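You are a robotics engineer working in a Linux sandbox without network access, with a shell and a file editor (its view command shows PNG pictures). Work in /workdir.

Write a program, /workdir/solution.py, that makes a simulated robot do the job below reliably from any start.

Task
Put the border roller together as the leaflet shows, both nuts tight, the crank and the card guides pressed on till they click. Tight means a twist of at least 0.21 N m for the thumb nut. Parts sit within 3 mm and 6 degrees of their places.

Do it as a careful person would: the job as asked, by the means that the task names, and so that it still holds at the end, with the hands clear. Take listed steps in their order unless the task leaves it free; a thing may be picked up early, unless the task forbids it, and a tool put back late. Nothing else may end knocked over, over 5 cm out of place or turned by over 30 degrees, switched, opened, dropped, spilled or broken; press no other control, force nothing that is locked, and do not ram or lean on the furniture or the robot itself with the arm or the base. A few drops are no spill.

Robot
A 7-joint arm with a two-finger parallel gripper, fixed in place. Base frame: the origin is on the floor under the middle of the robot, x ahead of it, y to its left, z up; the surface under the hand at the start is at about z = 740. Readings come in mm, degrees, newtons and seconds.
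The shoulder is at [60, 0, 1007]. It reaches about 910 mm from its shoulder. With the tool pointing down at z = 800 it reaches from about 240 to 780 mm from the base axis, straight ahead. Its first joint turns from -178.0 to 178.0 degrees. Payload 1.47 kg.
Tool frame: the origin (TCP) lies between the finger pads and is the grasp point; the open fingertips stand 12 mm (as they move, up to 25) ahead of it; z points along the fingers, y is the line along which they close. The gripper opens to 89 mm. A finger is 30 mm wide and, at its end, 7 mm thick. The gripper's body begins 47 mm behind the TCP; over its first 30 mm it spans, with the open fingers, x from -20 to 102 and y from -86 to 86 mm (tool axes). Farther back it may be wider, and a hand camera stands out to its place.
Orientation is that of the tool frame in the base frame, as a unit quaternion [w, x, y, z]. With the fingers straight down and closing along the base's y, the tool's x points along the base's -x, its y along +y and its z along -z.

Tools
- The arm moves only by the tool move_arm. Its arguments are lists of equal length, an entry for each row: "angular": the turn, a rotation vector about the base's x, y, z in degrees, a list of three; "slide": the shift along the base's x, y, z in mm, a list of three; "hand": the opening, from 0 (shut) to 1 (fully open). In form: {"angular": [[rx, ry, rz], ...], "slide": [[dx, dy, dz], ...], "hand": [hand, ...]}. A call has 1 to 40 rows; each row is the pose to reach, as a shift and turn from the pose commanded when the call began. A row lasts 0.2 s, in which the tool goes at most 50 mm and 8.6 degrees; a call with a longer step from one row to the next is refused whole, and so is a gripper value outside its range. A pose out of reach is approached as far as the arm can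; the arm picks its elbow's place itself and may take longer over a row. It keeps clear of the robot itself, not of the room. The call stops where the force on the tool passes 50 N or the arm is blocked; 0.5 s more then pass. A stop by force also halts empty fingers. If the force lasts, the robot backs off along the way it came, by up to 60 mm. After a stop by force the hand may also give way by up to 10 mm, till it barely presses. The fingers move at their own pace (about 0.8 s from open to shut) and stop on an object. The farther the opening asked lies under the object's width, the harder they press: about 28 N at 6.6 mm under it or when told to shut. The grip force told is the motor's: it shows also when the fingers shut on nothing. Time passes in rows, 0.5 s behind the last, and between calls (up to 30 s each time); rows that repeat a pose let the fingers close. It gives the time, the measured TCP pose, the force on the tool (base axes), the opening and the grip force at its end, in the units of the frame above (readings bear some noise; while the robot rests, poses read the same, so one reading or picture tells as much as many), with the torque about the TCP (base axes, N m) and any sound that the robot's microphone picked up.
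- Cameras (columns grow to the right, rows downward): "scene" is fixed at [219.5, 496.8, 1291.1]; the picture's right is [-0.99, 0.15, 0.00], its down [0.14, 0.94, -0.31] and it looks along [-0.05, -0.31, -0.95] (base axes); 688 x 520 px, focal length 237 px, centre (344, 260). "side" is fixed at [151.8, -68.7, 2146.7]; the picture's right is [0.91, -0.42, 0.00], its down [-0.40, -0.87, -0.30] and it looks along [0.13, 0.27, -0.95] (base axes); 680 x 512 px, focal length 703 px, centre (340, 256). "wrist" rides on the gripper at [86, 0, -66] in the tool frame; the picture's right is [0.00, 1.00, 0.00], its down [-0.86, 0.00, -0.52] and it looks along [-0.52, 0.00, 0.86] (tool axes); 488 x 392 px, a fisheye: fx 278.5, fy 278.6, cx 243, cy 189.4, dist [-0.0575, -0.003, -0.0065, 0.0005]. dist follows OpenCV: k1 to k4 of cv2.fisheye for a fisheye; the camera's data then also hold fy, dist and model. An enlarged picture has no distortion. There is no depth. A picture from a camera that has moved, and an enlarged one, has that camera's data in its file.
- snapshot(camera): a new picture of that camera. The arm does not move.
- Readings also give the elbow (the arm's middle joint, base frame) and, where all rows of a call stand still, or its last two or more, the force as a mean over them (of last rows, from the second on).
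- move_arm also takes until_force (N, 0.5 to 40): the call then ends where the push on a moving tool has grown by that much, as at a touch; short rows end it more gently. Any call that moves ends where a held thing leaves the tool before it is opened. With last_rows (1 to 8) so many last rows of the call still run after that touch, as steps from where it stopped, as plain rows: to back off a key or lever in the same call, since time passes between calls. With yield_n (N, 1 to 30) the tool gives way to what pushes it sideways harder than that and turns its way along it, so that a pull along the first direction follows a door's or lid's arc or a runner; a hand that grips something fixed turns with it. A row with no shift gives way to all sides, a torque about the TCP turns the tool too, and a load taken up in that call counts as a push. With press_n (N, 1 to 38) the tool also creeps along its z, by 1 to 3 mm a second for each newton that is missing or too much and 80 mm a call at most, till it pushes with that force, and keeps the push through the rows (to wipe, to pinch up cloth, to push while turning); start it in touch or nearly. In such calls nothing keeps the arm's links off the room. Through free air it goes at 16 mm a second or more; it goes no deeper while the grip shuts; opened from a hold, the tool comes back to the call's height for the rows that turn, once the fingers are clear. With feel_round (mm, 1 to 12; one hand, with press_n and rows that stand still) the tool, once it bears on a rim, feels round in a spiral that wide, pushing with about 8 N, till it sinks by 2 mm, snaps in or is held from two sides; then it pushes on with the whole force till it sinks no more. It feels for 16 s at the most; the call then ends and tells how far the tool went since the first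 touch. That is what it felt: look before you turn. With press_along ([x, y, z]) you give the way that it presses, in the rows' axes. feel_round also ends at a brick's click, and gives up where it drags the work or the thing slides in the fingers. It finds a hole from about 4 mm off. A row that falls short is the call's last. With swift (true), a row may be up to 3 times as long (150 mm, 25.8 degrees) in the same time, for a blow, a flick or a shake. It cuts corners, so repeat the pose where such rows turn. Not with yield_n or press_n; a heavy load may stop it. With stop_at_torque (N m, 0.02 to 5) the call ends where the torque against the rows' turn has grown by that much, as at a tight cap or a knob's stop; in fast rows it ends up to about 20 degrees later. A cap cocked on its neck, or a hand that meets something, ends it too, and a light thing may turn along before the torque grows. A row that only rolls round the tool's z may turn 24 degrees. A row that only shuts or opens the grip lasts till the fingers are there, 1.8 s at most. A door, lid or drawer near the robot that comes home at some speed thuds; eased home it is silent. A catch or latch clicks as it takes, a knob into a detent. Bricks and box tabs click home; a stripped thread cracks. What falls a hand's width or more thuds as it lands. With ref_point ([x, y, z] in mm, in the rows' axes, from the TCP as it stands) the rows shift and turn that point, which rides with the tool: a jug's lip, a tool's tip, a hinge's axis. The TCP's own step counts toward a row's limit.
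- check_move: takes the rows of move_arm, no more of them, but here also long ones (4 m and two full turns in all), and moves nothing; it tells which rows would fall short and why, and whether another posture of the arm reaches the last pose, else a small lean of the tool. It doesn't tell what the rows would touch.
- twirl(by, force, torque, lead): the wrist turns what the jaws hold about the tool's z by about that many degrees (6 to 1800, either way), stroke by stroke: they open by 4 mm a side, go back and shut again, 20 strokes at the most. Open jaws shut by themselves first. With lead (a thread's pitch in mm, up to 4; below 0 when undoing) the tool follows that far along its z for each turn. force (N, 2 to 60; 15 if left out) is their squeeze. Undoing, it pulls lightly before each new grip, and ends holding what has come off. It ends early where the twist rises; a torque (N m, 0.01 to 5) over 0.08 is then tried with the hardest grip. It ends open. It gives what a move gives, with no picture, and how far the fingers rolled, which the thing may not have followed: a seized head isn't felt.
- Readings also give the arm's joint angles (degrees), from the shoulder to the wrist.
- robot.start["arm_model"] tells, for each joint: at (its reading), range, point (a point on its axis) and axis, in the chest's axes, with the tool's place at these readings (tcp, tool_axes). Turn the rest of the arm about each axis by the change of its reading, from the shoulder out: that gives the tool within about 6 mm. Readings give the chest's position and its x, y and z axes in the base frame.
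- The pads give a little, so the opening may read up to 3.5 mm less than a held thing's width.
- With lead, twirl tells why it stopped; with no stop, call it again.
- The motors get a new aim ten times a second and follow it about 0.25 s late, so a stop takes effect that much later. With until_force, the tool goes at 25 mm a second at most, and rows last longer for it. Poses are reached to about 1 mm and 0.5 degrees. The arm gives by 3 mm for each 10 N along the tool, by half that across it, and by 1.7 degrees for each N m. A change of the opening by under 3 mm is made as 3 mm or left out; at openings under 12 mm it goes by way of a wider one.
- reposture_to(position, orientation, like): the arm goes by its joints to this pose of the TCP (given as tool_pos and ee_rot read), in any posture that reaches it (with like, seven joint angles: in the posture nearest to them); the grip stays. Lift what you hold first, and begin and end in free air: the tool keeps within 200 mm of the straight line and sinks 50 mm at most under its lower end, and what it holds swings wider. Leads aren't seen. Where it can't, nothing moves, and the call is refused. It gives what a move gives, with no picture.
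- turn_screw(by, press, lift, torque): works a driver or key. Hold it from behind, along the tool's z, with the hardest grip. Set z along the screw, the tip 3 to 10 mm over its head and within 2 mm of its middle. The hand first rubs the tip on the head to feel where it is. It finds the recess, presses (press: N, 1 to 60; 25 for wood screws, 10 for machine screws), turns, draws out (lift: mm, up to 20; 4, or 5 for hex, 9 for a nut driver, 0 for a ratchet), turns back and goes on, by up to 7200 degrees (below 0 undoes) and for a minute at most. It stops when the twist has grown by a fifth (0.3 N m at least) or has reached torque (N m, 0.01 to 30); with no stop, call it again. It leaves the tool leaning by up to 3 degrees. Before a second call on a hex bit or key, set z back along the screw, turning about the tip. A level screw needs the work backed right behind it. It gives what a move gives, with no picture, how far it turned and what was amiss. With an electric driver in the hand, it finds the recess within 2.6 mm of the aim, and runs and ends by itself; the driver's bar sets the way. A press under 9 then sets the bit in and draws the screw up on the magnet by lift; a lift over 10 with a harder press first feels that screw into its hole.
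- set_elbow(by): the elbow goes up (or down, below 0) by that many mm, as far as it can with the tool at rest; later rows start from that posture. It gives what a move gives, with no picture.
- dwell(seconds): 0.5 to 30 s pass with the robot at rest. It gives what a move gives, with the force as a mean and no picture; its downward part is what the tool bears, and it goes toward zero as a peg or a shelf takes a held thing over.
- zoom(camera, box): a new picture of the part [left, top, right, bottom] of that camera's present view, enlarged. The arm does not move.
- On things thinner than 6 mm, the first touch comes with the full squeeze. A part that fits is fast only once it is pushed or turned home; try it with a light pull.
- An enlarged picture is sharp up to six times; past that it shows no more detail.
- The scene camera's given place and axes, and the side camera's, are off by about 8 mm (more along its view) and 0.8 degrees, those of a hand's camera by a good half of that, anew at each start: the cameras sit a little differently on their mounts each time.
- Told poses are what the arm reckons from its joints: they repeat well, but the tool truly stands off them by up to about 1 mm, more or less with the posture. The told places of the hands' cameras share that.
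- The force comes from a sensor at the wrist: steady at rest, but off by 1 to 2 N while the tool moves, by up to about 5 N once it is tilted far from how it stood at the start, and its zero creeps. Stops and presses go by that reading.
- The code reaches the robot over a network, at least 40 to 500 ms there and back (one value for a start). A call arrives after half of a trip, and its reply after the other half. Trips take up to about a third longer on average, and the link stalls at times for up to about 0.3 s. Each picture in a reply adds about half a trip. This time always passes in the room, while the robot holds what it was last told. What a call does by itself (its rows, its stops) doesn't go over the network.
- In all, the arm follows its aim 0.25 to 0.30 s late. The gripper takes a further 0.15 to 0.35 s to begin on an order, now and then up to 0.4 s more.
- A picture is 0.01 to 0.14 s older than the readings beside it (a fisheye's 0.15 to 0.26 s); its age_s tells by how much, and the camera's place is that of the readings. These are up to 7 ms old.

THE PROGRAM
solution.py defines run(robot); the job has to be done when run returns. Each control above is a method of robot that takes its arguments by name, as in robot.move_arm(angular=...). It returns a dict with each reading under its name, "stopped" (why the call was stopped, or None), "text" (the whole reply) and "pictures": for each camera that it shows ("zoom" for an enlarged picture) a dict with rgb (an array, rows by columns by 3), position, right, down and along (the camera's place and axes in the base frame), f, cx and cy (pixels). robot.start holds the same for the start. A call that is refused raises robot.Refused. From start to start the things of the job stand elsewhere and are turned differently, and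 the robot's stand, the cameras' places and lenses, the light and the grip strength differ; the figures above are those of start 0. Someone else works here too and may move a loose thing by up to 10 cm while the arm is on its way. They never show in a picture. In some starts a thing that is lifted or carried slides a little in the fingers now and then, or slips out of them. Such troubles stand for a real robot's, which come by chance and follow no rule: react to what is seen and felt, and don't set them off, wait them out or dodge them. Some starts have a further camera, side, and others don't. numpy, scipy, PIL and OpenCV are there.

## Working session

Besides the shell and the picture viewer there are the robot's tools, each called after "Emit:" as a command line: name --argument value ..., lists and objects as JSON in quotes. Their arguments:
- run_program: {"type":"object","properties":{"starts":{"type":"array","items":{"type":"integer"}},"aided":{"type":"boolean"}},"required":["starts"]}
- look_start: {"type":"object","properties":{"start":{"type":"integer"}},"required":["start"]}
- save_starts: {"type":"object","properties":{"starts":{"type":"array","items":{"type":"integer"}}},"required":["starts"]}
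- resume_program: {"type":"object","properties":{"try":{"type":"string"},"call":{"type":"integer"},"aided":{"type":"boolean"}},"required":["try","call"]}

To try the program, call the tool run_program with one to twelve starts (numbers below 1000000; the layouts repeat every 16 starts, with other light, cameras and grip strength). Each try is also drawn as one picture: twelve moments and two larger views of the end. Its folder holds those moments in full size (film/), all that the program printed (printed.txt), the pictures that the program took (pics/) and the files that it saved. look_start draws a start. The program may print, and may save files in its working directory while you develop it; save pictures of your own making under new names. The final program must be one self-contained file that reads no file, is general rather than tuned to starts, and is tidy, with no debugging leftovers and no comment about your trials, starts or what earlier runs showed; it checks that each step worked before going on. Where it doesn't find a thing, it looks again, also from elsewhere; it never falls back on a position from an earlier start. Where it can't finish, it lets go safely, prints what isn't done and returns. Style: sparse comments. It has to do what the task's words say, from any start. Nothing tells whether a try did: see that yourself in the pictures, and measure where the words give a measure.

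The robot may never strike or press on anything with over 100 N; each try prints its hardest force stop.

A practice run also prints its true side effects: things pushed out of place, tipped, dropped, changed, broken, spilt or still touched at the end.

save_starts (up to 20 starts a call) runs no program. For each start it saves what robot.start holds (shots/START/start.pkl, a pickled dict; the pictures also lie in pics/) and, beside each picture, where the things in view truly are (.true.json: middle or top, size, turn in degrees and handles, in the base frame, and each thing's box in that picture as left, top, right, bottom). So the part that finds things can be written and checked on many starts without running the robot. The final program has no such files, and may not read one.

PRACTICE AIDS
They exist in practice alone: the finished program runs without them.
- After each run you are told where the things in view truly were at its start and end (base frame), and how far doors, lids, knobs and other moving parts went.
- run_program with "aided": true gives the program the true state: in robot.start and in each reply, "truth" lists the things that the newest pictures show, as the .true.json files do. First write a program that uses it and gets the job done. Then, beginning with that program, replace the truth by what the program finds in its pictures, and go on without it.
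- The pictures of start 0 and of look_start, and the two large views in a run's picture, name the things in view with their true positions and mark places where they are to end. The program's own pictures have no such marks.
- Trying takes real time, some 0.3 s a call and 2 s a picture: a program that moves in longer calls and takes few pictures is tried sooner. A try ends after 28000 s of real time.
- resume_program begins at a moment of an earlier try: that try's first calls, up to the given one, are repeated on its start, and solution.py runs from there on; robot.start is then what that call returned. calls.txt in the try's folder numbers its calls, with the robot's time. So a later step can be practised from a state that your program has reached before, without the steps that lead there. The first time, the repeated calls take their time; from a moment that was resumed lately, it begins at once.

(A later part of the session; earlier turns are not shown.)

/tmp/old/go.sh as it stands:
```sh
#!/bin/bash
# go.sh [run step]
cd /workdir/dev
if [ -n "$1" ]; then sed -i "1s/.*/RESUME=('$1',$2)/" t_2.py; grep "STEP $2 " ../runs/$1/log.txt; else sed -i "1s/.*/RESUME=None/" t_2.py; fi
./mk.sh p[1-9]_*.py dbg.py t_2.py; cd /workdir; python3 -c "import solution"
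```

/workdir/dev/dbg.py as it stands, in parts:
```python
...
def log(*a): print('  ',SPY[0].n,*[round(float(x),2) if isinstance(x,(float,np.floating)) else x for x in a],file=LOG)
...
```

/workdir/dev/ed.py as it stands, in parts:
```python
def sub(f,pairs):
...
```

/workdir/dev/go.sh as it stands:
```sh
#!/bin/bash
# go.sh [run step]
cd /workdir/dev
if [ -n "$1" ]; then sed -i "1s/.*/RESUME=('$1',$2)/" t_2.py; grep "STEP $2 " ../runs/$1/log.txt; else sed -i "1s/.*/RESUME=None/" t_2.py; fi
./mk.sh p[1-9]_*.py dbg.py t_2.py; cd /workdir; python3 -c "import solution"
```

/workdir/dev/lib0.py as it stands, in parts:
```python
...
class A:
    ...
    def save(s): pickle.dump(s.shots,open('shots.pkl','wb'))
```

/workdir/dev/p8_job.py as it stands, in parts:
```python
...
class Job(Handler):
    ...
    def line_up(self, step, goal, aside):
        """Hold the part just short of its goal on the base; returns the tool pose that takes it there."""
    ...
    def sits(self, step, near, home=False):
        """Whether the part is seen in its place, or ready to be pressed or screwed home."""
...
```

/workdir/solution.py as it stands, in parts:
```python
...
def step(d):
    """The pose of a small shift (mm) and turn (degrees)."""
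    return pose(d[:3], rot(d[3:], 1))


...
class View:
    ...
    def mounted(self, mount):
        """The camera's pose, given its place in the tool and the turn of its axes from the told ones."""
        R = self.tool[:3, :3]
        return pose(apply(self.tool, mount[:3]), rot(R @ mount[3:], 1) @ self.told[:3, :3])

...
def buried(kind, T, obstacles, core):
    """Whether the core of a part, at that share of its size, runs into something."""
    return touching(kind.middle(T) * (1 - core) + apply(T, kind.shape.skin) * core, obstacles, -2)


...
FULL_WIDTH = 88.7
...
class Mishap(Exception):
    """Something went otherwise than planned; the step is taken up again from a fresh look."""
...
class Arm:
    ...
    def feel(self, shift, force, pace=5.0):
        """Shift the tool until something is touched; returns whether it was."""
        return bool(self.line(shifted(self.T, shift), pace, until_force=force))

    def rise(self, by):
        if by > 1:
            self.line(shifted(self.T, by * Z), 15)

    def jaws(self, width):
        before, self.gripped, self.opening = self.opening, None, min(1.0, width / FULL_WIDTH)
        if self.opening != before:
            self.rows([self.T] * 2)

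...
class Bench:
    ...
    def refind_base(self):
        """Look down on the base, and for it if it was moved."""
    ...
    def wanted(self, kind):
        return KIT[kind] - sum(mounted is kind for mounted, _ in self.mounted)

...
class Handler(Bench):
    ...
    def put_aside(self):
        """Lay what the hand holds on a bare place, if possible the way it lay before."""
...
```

```bash
cd /workdir/runs/054_start243; python3 - <<'E'
from PIL import Image, ImageDraw
ns=['095','099','111','114','118','121','126','130','134','142','151','164']
W=Image.new('RGB',(400*4,330*3))
for i,n in enumerate(ns):
    im=Image.open(f'pics/{n}_zoom.png').convert('RGB'); im.thumbnail((400,330))
    ImageDraw.Draw(im).text((4,4),n,fill=(255,255,0))
    W.paste(im,(400*(i%4),330*(i//4)))
W.save('/tmp/a.png')
E
sed -n 969,1176p /workdir/solution.py
```

```text
# ---------------------------------------------------------------- the arm

DOWN = np.diag([-1.0, 1.0, -1.0])
FULL_WIDTH = 88.7


def turns(axes, radians):
    """Rotation matrices about one axis for many angles."""
    K = np.cross(np.eye(3), axes)
    s, c = np.sin(radians)[:, None, None], np.cos(radians)[:, None, None]
    return np.eye(3) + s * K + (1 - c) * (K @ K)


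class Kinematics:
    def __init__(self, start):
        model = start['arm_model']
        chest = pose(start['chest position'], np.array(start['chest axes'], float).T)
        self.at, self.range = np.array(model['at']), np.array(model['range'])
        self.points, self.axes = apply(chest, model['point']), unit(np.array(model['axis']) @ chest[:3, :3].T)
        self.tool = tool_pose(start)
        self.shoulder = self.points[0]

    def forward(self, q):
        """Tool poses, joint places and joint axes for rows of joint angles."""
        q, T = np.asarray(q), np.tile(np.eye(4), (len(q), 1, 1))
        points, axes = np.empty((2, len(q), 7, 3))
        for i in range(7):
            points[:, i] = T[:, :3, :3] @ self.points[i] + T[:, :3, 3]
            axes[:, i] = T[:, :3, :3] @ self.axes[i]
            link = np.tile(np.eye(4), (len(q), 1, 1))
            link[:, :3, :3] = turns(self.axes[i], np.radians(q[:, i] - self.at[i]))
            link[:, :3, 3] = self.points[i] - link[:, :3, :3] @ self.points[i]
            T = T @ link
        return T @ self.tool, points, axes

    def solve(self, goals, like=None):
        """Elbow-up joint angles for tool poses, and whether each pose is reached."""
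        goals = np.asarray(goals)
        if like is None:
            wrist = goals[:, :3, 3] - 200 * goals[:, :3, 2] - self.shoulder
            q = np.tile([0.0, 20, 0, 95, 0, 75, 0], (len(goals), 1))
            q[:, 0] = np.degrees(np.arctan2(wrist[:, 1], wrist[:, 0]))
            D = self.forward(q)[0][:, :3, :3].transpose(0, 2, 1) @ goals[:, :3, :3]
            q[:, 6] = np.degrees(np.arctan2(D[:, 1, 0] - D[:, 0, 1], D[:, 0, 0] + D[:, 1, 1]))
        else:
            q = np.tile(np.asarray(like, float), (len(goals), 1))
        low, high = self.range[:, 0] + 4, self.range[:, 1] - 4
        low[3] = 32
        for k in range(45):
            q = np.clip(q, low, high)
            T, points, axes = self.forward(q)
            spin = Rotation.from_matrix(goals[:, :3, :3] @ T[:, :3, :3].transpose(0, 2, 1)).as_rotvec()
            error = np.c_[(goals[:, :3, 3] - T[:, :3, 3]) / 300, spin]
            J = np.concatenate([np.cross(axes, T[:, None, :3, 3] - points) / 300, axes], 2).transpose(0, 2, 1)
            for _ in range(2):
                inverse = J.transpose(0, 2, 1) @ np.linalg.inv(J @ J.transpose(0, 2, 1) + 2e-3 * np.eye(6))
                pull = np.zeros_like(q)
                pull[:, 2] = -0.4 * np.radians(q[:, 2]) * (k < 25)
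                dq = pull + (inverse @ (error - (J @ pull[..., None])[..., 0])[..., None])[..., 0]
                J = J * ~(((q <= low) & (dq < 0)) | ((q >= high) & (dq > 0)))[:, None]
            q = q + np.degrees(dq) * np.minimum(1, 0.4 / np.abs(dq).max(1, keepdims=True).clip(1e-9))
        return np.clip(q, low, high), np.abs(error).max(1) < 0.003


def tool_pose(reading):
    w, x, y, z = reading['ee_rot']
    return pose(reading['tool_pos'], Rotation.from_quat([x, y, z, w]).as_matrix())


class Mishap(Exception):
    """Something went otherwise than planned; the step is taken up again from a fresh look."""


class Refusal(Mishap):
    """The robot would not make a move."""


class Stuck(Exception):
    """The job cannot go on."""


class Arm:
    def __init__(self, robot):
        self.robot, self.reading, self.kin = robot, robot.start, Kinematics(robot.start)
        self.opening, self.gripped, self.sounds = 1.0, None, []
        self.lens = View(robot.start['pictures']['wrist'])
        self.camera = inv(self.T) @ self.lens.told
        self.mount = np.r_[self.camera[:3, 3], 0, 0, 0]

    @property
    def T(self):
        return tool_pose(self.reading)

    @property
    def width(self):
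        return self.reading['width']

    @property
    def force(self):
        return np.array(self.reading['contact_force'])

    @property
    def joints(self):
        return np.array(self.reading['joint angles'])

    def call(self, control, **arguments):
        try:
            self.reading = getattr(self.robot, control)(**arguments)
        except self.robot.Refused as refusal:
            raise Refusal(f'a move was refused ({refusal})') from refusal
        self.sounds += str(self.reading.get('heard') or '').replace(',', ' ').split()
        if self.gripped and self.width < self.gripped - min(6, self.gripped / 2):
            self.gripped = None
            raise Mishap('the part slipped out of the fingers')
        return self.reading['stopped']

    def rows(self, poses, **options):
        T = self.T
        return self.call('move_arm', slide=[(P[:3, 3] - T[:3, 3]).tolist() for P in poses],
                         angular=[rotvec(P[:3, :3] @ T[:3, :3].T).tolist() for P in poses],
                         hand=[self.opening] * len(poses), **options)

    def line(self, goal, pace=30.0, **options):
        """Straight to a pose at `pace` mm a row; returns why it stopped short, if it did."""
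        far, turned = apart(self.T, goal)
        n = int(np.clip(np.ceil(max(far / pace, turned / 7)), 1, 38))
        return self.rows([between(self.T, goal, min(i / n, 1)) for i in range(1, n + (1 if options else 3))], **options)

    def go(self, goal, pace=30.0):
        for _ in range(2):
            stopped = self.line(goal, pace)
            if stopped:
                raise Mishap(f'the arm was stopped ({stopped})')
            if reach(self.T, goal) < 5:
                return
        raise Mishap('the arm does not get there')

    def settle(self, goal):
        """As near to a pose as the motors' steps of 1 mm and half a degree allow."""
        for _ in range(3):
            T = self.T
            shift, turned = goal[:3, 3] - T[:3, 3], rotvec(goal[:3, :3] @ T[:3, :3].T)
            if np.abs(shift).max() < 0.58 and np.abs(turned).max() < 0.33:
                break
            self.go(pose(T[:3, 3] + shift.round(), rot((2 * turned).round() / 2, 1) @ T[:3, :3]))

    def feel(self, shift, force, pace=5.0):
        """Shift the tool until something is touched; returns whether it was."""
        return bool(self.line(shifted(self.T, shift), pace, until_force=force))

    def rise(self, by):
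        if by > 1:
            self.line(shifted(self.T, by * Z), 15)

    def jaws(self, width):
        before, self.gripped, self.opening = self.opening, None, min(1.0, width / FULL_WIDTH)
        if self.opening != before:
            self.rows([self.T] * 2)

    def grip(self, width, slack):
        """Shut the fingers; returns whether they hold something of that width, or up to `slack` less."""
        self.jaws(0)
        if -slack < self.width - width < 1.5:
            self.gripped = self.width
        return self.gripped is not None

    def swing_to(self, goal, q):
        """By the joints, in short stretches so that the path is the one that was checked."""
        start = self.joints
        n = int(np.ceil(max(abs(q[0] - start[0]) / 45, np.abs(q - start).max() / 100, 1)))
        for i in range(1, n + 1):
            like = start + (q - start) * i / n
            P = goal if i == n else self.kin.forward([like])[0][0]
            x, y, z, w = Rotation.from_matrix(P[:3, :3]).as_quat()
            try:
                stopped = self.call('reposture_to', position=P[:3, 3].tolist(), orientation=[w, x, y, z],
                                    like=like.tolist())
            except Refusal:
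                path = start + (q - start) * np.linspace(i - 1, i, 21)[1:, None] / n
                stopped = self.rows(list(self.kin.forward(path)[0]))
            if stopped:
                raise Mishap(f'the arm was stopped on its way ({stopped})')

    def aim(self, point, distance, yaw, elevation):
        """The tool pose from which the hand camera looks at a point."""
        R = rot(Z, yaw) @ rot(Y, elevation - 90 + angle(self.camera[:3, 2], Z)) @ DOWN
        return pose(point - R @ (self.mount[:3] + distance * self.camera[:3, 2]), R)

    def view(self, box=None):
        if box is None:
            picture = self.robot.snapshot(camera='wrist')['pictures']['wrist']
        else:
            picture = self.robot.zoom(camera='wrist', box=[round(float(v)) for v in box])['pictures']['zoom']
        view = View(picture, self.T, self.width)
        view.frame = view.mounted(self.mount)
        return view

    def view_of(self, points, margin):
        """An enlarged picture of those points that the hand does not hide."""
        local = apply(inv(self.T @ pose(self.mount[:3], self.camera[:3, :3])), points)
        pixels = self.lens.pixels(local).clip(0, self.lens.size * [1, 0.8])
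        half = np.ptp(pixels, axis=0).max() / 2 + margin * self.lens.f[0] / np.linalg.norm(local, axis=1).mean()
        half = round(np.clip(half, 42, 135))
        middle = np.clip((pixels.min(0) + pixels.max(0)) / 2, half, self.lens.size - half).round()
        return self.view([*(middle - half), *(middle + half)])


# ---------------------------------------------------------------- the bench: what lies where, and free ways
```

View /tmp/a.png

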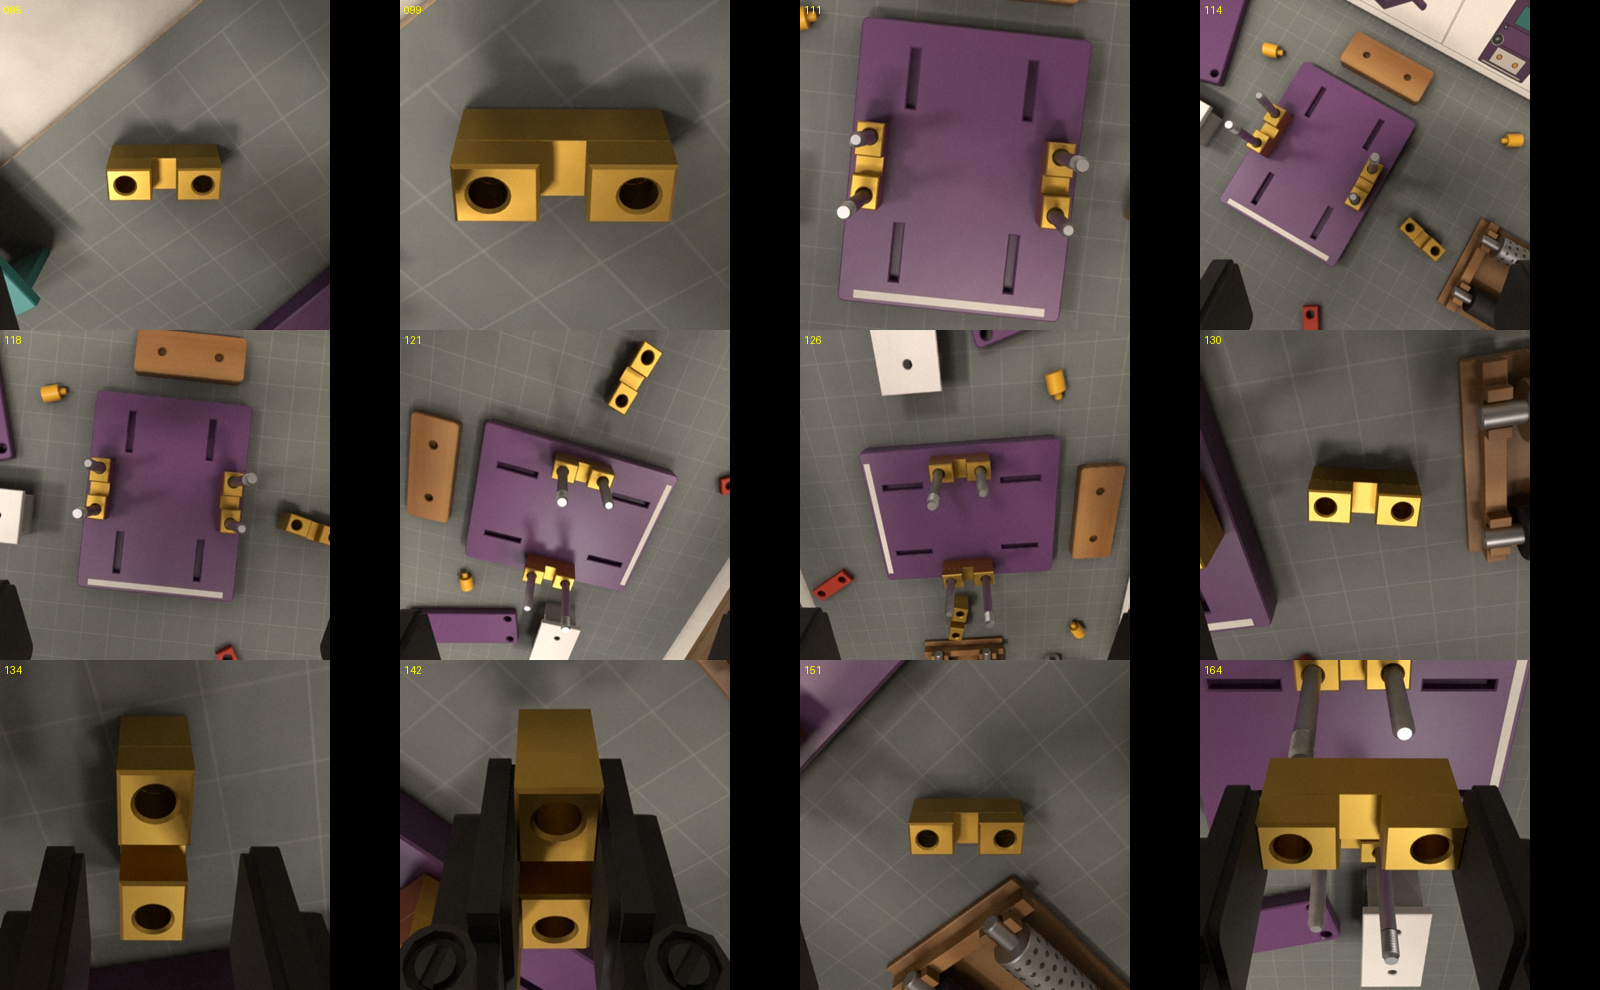

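```bash
cd /workdir/dev; cp -r /workdir/dev /tmp/dev_bak_1315; grep -n "def buried" -A6 p*.py; grep -n "def recover" -A42 p8_job.py; grep -n "def sits" -A26 p8_job.py; cat mk.sh; tail -22 t_2.py; cat ed.py
```

```text
p4_find.py:266:def buried(kind, T, obstacles, core):
p4_find.py-267-    """Whether the core of a part, at that share of its size, runs into something."""
p4_find.py-268-    return touching(kind.middle(T) * (1 - core) + apply(T, kind.shape.skin) * core, obstacles, -2)
263:    def recover(self, step):
264-        """Draw back and take stock; returns whether the step's part has come to its place anyhow."""
265-        arm = self.arm
266-        where = arm.T[:3, 3]
267-        self.get_clear(step)
268-        if not self.held:
269-            arm.jaws(FULL_WIDTH)
270-        self.refind_base()
271-        if self.held:
272-            self.kept, self.brought = self.brought and not self.kept, False
273-            if not self.kept:
274-                self.put_aside()
275-            return False
276-        self.lost_at = where
277-        if self.brought and self.sits(step, near=False):
278-            return True
279-        self.look_round(where)
280-        if np.linalg.norm((where - self.base[:3, 3])[:2]) < 170:
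281-            self.search_near(step.kind, self.base[:3, 3])
282-        return False
283-
284-    def do(self, step):
285-        """One step of the leaflet, taken up again after mishaps."""
286-        self.arm.sounds.clear()
287-        self.searches, self.kept = 0, False
288-        for attempt in range(12):
289-            try:
290-                if not (attempt and self.recover(step)):
291-                    self.mount(step)
292-                self.fasten(step)
293-                self.mounted.append((step.kind, step.place))
294-                return
295-            except Mishap as mishap:
296-                log('MISHAP', mishap, [f.name for f in traceback.extract_tb(mishap.__traceback__)][1:])
297-                print(f'With the {step.kind.name}: {mishap}.')
298-        raise Stuck(f'the {step.kind.name} could not be mounted')
299-
300-    def get_ready(self):
301-        for attempt in range(4):
302-            try:
303-                return self.survey(self.calibrate(attempt))
304-            except Mishap as mishap:
305-                log('MISHAP', mishap)
197:    def sits(self, step, near, home=False):
198-        """Whether the part is seen in its place, or ready to be pressed or screwed home."""
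199-        kind, T = step.kind, self.base @ step.place
200-        for yaw in ([None] if near else []) + [140, 230, 40]:
201-            if yaw is not None:
202-                self.arm.jaws(FULL_WIDTH)
203-                self.travel(self.vantage(kind.middle(T), 200, self.bearing(T[:3, 3]) + yaw, 55))
204-            view = self.arm.view_of(apply(T, kind.shape.vertices), 12)
205-            slack = 0 if home else step.entry - 4 if kind is CRANK else step.proud
206-            found, share = max((self.seen_at(step, view, lift) for lift in np.arange(0, slack + 2, 4)),
207-                               key=lambda f: f[1])
208-            off = apply(inv(self.base), found[:3, 3]) - step.place[:3, 3]
209-            off -= step.way * np.clip(off @ step.way, 0, slack)
210-            colour = self.shows_colour(view, kind, found)
211-            log('sits', yaw, share, colour, off, kind.miss(found, T)[1])
212-            note(kind, [view], found, 'sits')
213-            if kind is DOTTED and stub_contrast([view], found) <= max(1, stub_contrast([view], found @ turn(Z, 180))):
214-                log('stub', stub_contrast([view], found), stub_contrast([view], found @ turn(Z, 180)))
215-                continue
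216-            outlined = share > (0.58 if kind in (DOTTED, CRANK) else 0.7)
217-            coloured = colour > (0.24 if kind in (BLOCKS, CRANK) else 0.6)
218-            straight = kind is CRANK or kind.miss(found, T)[1] < 5 + slack
219-            if outlined and coloured and straight and np.linalg.norm(off) < 2.5:
220-                return True
221-        return False
222-
223-    def mount(self, step):
#!/bin/bash
# mk.sh parts... -> solution.py
cd /workdir/dev; python3 - "$@" <<'P'
import sys
open('/workdir/solution.py','w').write('\n\n\n'.join(open(f).read().strip('\n') for f in sys.argv[1:])+'\n')
P
RESUME=None
def run(robot):
    robot=SPY[0]=Spy(robot); now=robot.start
    if RESUME: robot.start=pickle.load(open(f'/workdir/runs/{RESUME[0]}/start.pkl','rb'))
    pickle.dump(robot.start,open('start.pkl','wb'))
    j=Job(robot); t=_t.process_time(); first=0; j.arm.reading=now
    try:
        if RESUME:
            load_state(j,f'/workdir/runs/{RESUME[0]}/state{RESUME[1]}.pkl'); first=RESUME[1]
            if os.path.exists('/workdir/dev/patch.py'): exec(open('/workdir/dev/patch.py').read(),{**globals(),'j':j})
        else:
            j.get_ready(); log('cal',j.arm.mount,j.base[:3,3],heading(j.base[:,0]),_t.process_time()-t)
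            log(' | '.join(k.name[:5]+':'+''.join(' %.2f/%d'%(th.merit,k.rest_of(th.T)[0]) for th in j.things if th.kind is k) for k in KIT))
        for i,step in list(enumerate(STEPS))[first:]:
            print('STEP',i,step.kind.name,robot.n,'%.0f'%(_t.process_time()-t),file=LOG); save_state(j,i)
            j.do(step)
        print('DONE')
    except Exception as e: traceback.print_exc(file=LOG); print('FAILED',len(j.mounted),repr(e)[:100])
    try: j.withdraw()
    except Exception: traceback.print_exc(file=LOG)
    dump((j.base,j.leaflet,j.floor,robot.start.get('truth')))
def sub(f,pairs):
    s=open(f).read()
    for a,b in pairs:
        if isinstance(a,tuple):
            i=s.index(a[0]); j=s.index(a[1],i) if a[1] else len(s); s=s[:i]+b+s[j:]
        else:
            assert a in s,(f,a); s=s.replace(a,b)
    open(f,'w').write(s)
```

```bash
cd /workdir/dev; python3 - <<'E'
from ed import sub
sub('p8_job.py',[
("""        if not self.held:
            arm.jaws(FULL_WIDTH)
        self.refind_base()
        if self.held:
            self.kept, self.brought = self.brought and not self.kept, False
            if not self.kept:
                self.put_aside()
            return False
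""","""        if not self.held:
            self.brought |= np.linalg.norm((where - (self.base @ step.place)[:3, 3])[:2]) < 50
            arm.jaws(FULL_WIDTH)
        self.refind_base()
        if self.held:
            self.kept, self.brought = self.brought and not self.kept, False
            if self.kept:
                return False
            self.put_aside()
            return self.wanted(step.kind) > 1 and self.sits(step, near=False)  # a twin may have fallen there
"""),
("""                self.mounted.append((step.kind, step.place))
                return
""","""                self.mounted.append((step.kind, step.place))
                if attempt:
                    part = [(step.kind.shape, self.base @ step.place)]
                    self.things = [thing for thing in self.things if not buried(thing.kind, thing.T, part, 0.67)]
                return
""")])
E
./go.sh
cat >> /workdir/solution.py <<'E'


_do, _bring, LET = Job.do, Job.bring, set()
def do(self, step):
    try: log('EMPTY PLACE', step.kind.name, self.sits(step, near=False))
    except Mishap as m: log('EMPTY PLACE mishap', m)
    return _do(self, step)
def bring(self, step):
    goal = _bring(self, step); n = len(self.mounted)
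    if n in (1, 7) and n not in LET:
        LET.add(n); self.line_up(step, goal, 0); self.arm.feel(-9 * Z, 5)
        self.arm.jaws(self.arm.width + 8); self.arm.rise(30); self.arm.jaws(0); log('LET GO')
        raise Mishap('let go over the posts')
    return goal
Job.do, Job.bring = do, bring
E
```

```text
(no output)
```

Emit:
run_program --starts '[243,198]' --aided false

```text
start 243: the program ran to its end; ended at 1672 s after 764 calls; force stops 0; side effects: none; picture: runs/055_start243/film.png
truly, at the start (base frame, mm): roller base middle [399.0, 380.0, 798.0], turned -47.0 degrees; bearing block middle [476.0, 271.0, 759.0], turned -150.0 degrees; bearing block middle [235.0, 682.0, 759.0], turned -85.0 degrees; bearing block middle [42.0, 541.0, 759.0], turned 104.0 degrees; bearing block middle [221.0, 597.0, 759.0], turned 176.0 degrees; pressure pad middle [339.0, 214.0, 750.0], turned -15.0 degrees; pressure pad middle [526.0, -13.0, 750.0], turned -178.0 degrees; plain roller middle [534.0, 165.0, 766.0], turned 43.0 degrees; dotted roller middle [584.0, 199.0, 766.0], turned 43.0 degrees; feed table middle [269.0, 478.0, 766.0], turned -47.0 degrees; exit table middle [137.0, 640.0, 763.0], turned 126.0 degrees; top bridge middle [331.0, 566.0, 752.0], turned -122.0 degrees; card guide middle [385.0, 517.0, 753.0], turned -5.0 degrees; card guide middle [606.0, 340.0, 753.0], turned 151.0 degrees; thumb nut middle [701.0, 165.0, 755.0], turned -46.0 degrees; thumb nut middle [665.0, 211.0, 755.0], turned 132.0 degrees
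truly, at the end (base frame, mm): roller base middle [399.0, 380.0, 798.0], turned -48.0 degrees; bearing block middle [436.0, 340.0, 804.0], turned -49.0 degrees; bearing block middle [437.0, 340.0, 777.0], turned -48.0 degrees; bearing block middle [362.0, 421.0, 804.0], turned -48.0 degrees; bearing block middle [362.0, 421.0, 777.0], turned 132.0 degrees; pressure pad middle [362.0, 420.0, 821.0], turned 132.0 degrees; pressure pad middle [437.0, 339.0, 821.0], turned 132.0 degrees; plain roller middle [399.0, 381.0, 785.0], turned 42.0 degrees; dotted roller middle [404.0, 374.0, 811.0], turned 43.0 degrees; feed table middle [360.0, 344.0, 777.0], turned -48.0 degrees; exit table middle [439.0, 416.0, 777.0], turned -48.0 degrees; top bridge middle [400.0, 380.0, 831.0], turned -48.0 degrees; card guide middle [376.0, 326.0, 803.0], turned -82.0 degrees; card guide middle [344.0, 361.0, 803.0], turned -21.0 degrees; thumb nut middle [350.0, 409.0, 846.0], turned -85.0 degrees; thumb nut middle [449.0, 351.0, 846.0], turned 14.0 degrees
With the bearing block: let go over the posts.
With the bearing block: let go over the posts.
With the bearing block: the part slipped out of the fingers.
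DONE

start 198: the program ran to its end; ended at 1625 s after 796 calls; force stops 0; side effects: none; picture: runs/055_start198/film.png
truly, at the start (base frame, mm): roller base middle [408.0, -111.0, 798.0], turned -24.0 degrees; bearing block middle [348.0, 86.0, 759.0], turned -9.0 degrees; bearing block middle [435.0, 179.0, 759.0], turned 67.0 degrees; bearing block middle [274.0, 167.0, 759.0], turned -63.0 degrees; bearing block middle [347.0, 164.0, 759.0], turned -169.0 degrees; pressure pad middle [371.0, 21.0, 750.0], turned 95.0 degrees; pressure pad middle [425.0, -439.0, 750.0], turned -83.0 degrees; plain roller middle [392.0, -322.0, 766.0], turned 1.0 degrees; dotted roller middle [452.0, -330.0, 766.0], turned 1.0 degrees; feed table middle [436.0, 78.0, 766.0], turned -87.0 degrees; exit table middle [399.0, 283.0, 766.0], turned -20.0 degrees; top bridge middle [511.0, 170.0, 752.0], turned 84.0 degrees; card guide middle [582.0, -140.0, 753.0], turned 9.0 degrees; card guide middle [517.0, 38.0, 753.0], turned 17.0 degrees; thumb nut middle [307.0, -298.0, 755.0], turned -172.0 degrees; thumb nut middle [479.0, -465.0, 755.0], turned -90.0 degrees
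truly, at the end (base frame, mm): roller base middle [408.0, -111.0, 798.0], turned -24.0 degrees; bearing block middle [459.0, -133.0, 804.0], turned 156.0 degrees; bearing block middle [459.0, -134.0, 777.0], turned -24.0 degrees; bearing block middle [358.0, -88.0, 804.0], turned 156.0 degrees; bearing block middle [358.0, -88.0, 777.0], turned 155.0 degrees; pressure pad middle [358.0, -88.0, 821.0], turned -24.0 degrees; pressure pad middle [458.0, -134.0, 821.0], turned -24.0 degrees; plain roller middle [409.0, -111.0, 785.0], turned 66.0 degrees; dotted roller middle [415.0, -114.0, 811.0], turned 66.0 degrees; feed table middle [386.0, -160.0, 777.0], turned -24.0 degrees; exit table middle [430.0, -62.0, 777.0], turned -24.0 degrees; top bridge middle [408.0, -110.0, 831.0], turned -24.0 degrees; card guide middle [364.0, -150.0, 803.0], turned -81.0 degrees; card guide middle [408.0, -170.0, 803.0], turned -35.0 degrees; thumb nut middle [351.0, -104.0, 846.0], turned 49.0 degrees; thumb nut middle [465.0, -118.0, 846.0], turned -97.0 degrees
With the bearing block: let go over the posts.
With the bearing block: let go over the posts.
With the crank: the part slipped out of the fingers.
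DONE
```

```bash
cd /workdir/runs; for s in 243 198; do echo == $s; grep -A0 "EMPTY PLACE" 055_start$s/log.txt | awk '{print $NF}' | sort | uniq -c; grep -B3 "EMPTY PLACE" 055_start$s/log.txt | grep sits | awk '{print $4, $5}' | sort -rn | head -4; grep -A4 "LET GO" 055_start$s/log.txt | cut -c1-150; echo snaps $(grep -c snap 055_start$s/log.txt) torque $(grep -c 'torque asked' 055_start$s/log.txt); done; cd /workdir/dev; python3 fin.py; diff /workdir/final_053.py /workdir/solution.py
```

```text
== 243
     15 --
     16 False
0.89 0.0
0.58 0.0
0.56 0.07
0.56 0.05
   114 LET GO
   114 MISHAP let go over the posts ['mount', 'bring']
   120 base 0.74 [ 0.03 -0.15  0.   -0.    0.    0.07]
   123 sits 140 0.97 0.62 [-0.03 -0.45  0.5 ] 0.72
STEP 2 plain roller 123 36
--
   390 LET GO
   390 MISHAP let go over the posts ['mount', 'bring']
   397 base 0.7 [-0.32  0.44  0.06 -0.    0.   -0.01]
   400 sits 140 0.78 0.54 [0.29 0.58 0.88] 2.34
STEP 8 bearing block 400 65
snaps 3 torque 2
== 198
     15 --
     16 False
0.62 0.03
0.54 0.01
0.53 0.66
0.52 0.0
   118 LET GO
   118 MISHAP let go over the posts ['mount', 'bring']
   123 base 0.78 [0.24 1.03 0.02 0.01 0.   0.24]
   126 sits 140 0.98 0.68 [-0.42 -0.81  0.5 ] 0.41
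STEP 2 plain roller 126 36
--
   441 LET GO
   441 MISHAP let go over the posts ['mount', 'bring']
   445 base 0.6 [-0.74  1.22  0.    0.01  0.    0.12]
   448 sits 140 0.96 0.65 [-0.19 -0.5   0.57] 0.65
STEP 8 bearing block 448 70
snaps 3 torque 2
attrs never read set()
unused def run
undefined set()
unused global _
2349 lines; longest 120
2282a2283
>             self.brought |= np.linalg.norm((where - (self.base @ step.place)[:3, 3])[:2]) < 50
2287,2289c2288,2291
<             if not self.kept:
<                 self.put_aside()
<             return False
---
>             if self.kept:
>                 return False
>             self.put_aside()
>             return self.wanted(step.kind) > 1 and self.sits(step, near=False)  # a twin may have fallen there
2307a2310,2312
>                 if attempt:
>                     part = [(step.kind.shape, self.base @ step.place)]
>                     self.things = [thing for thing in self.things if not buried(thing.kind, thing.T, part, 0.67)]
```

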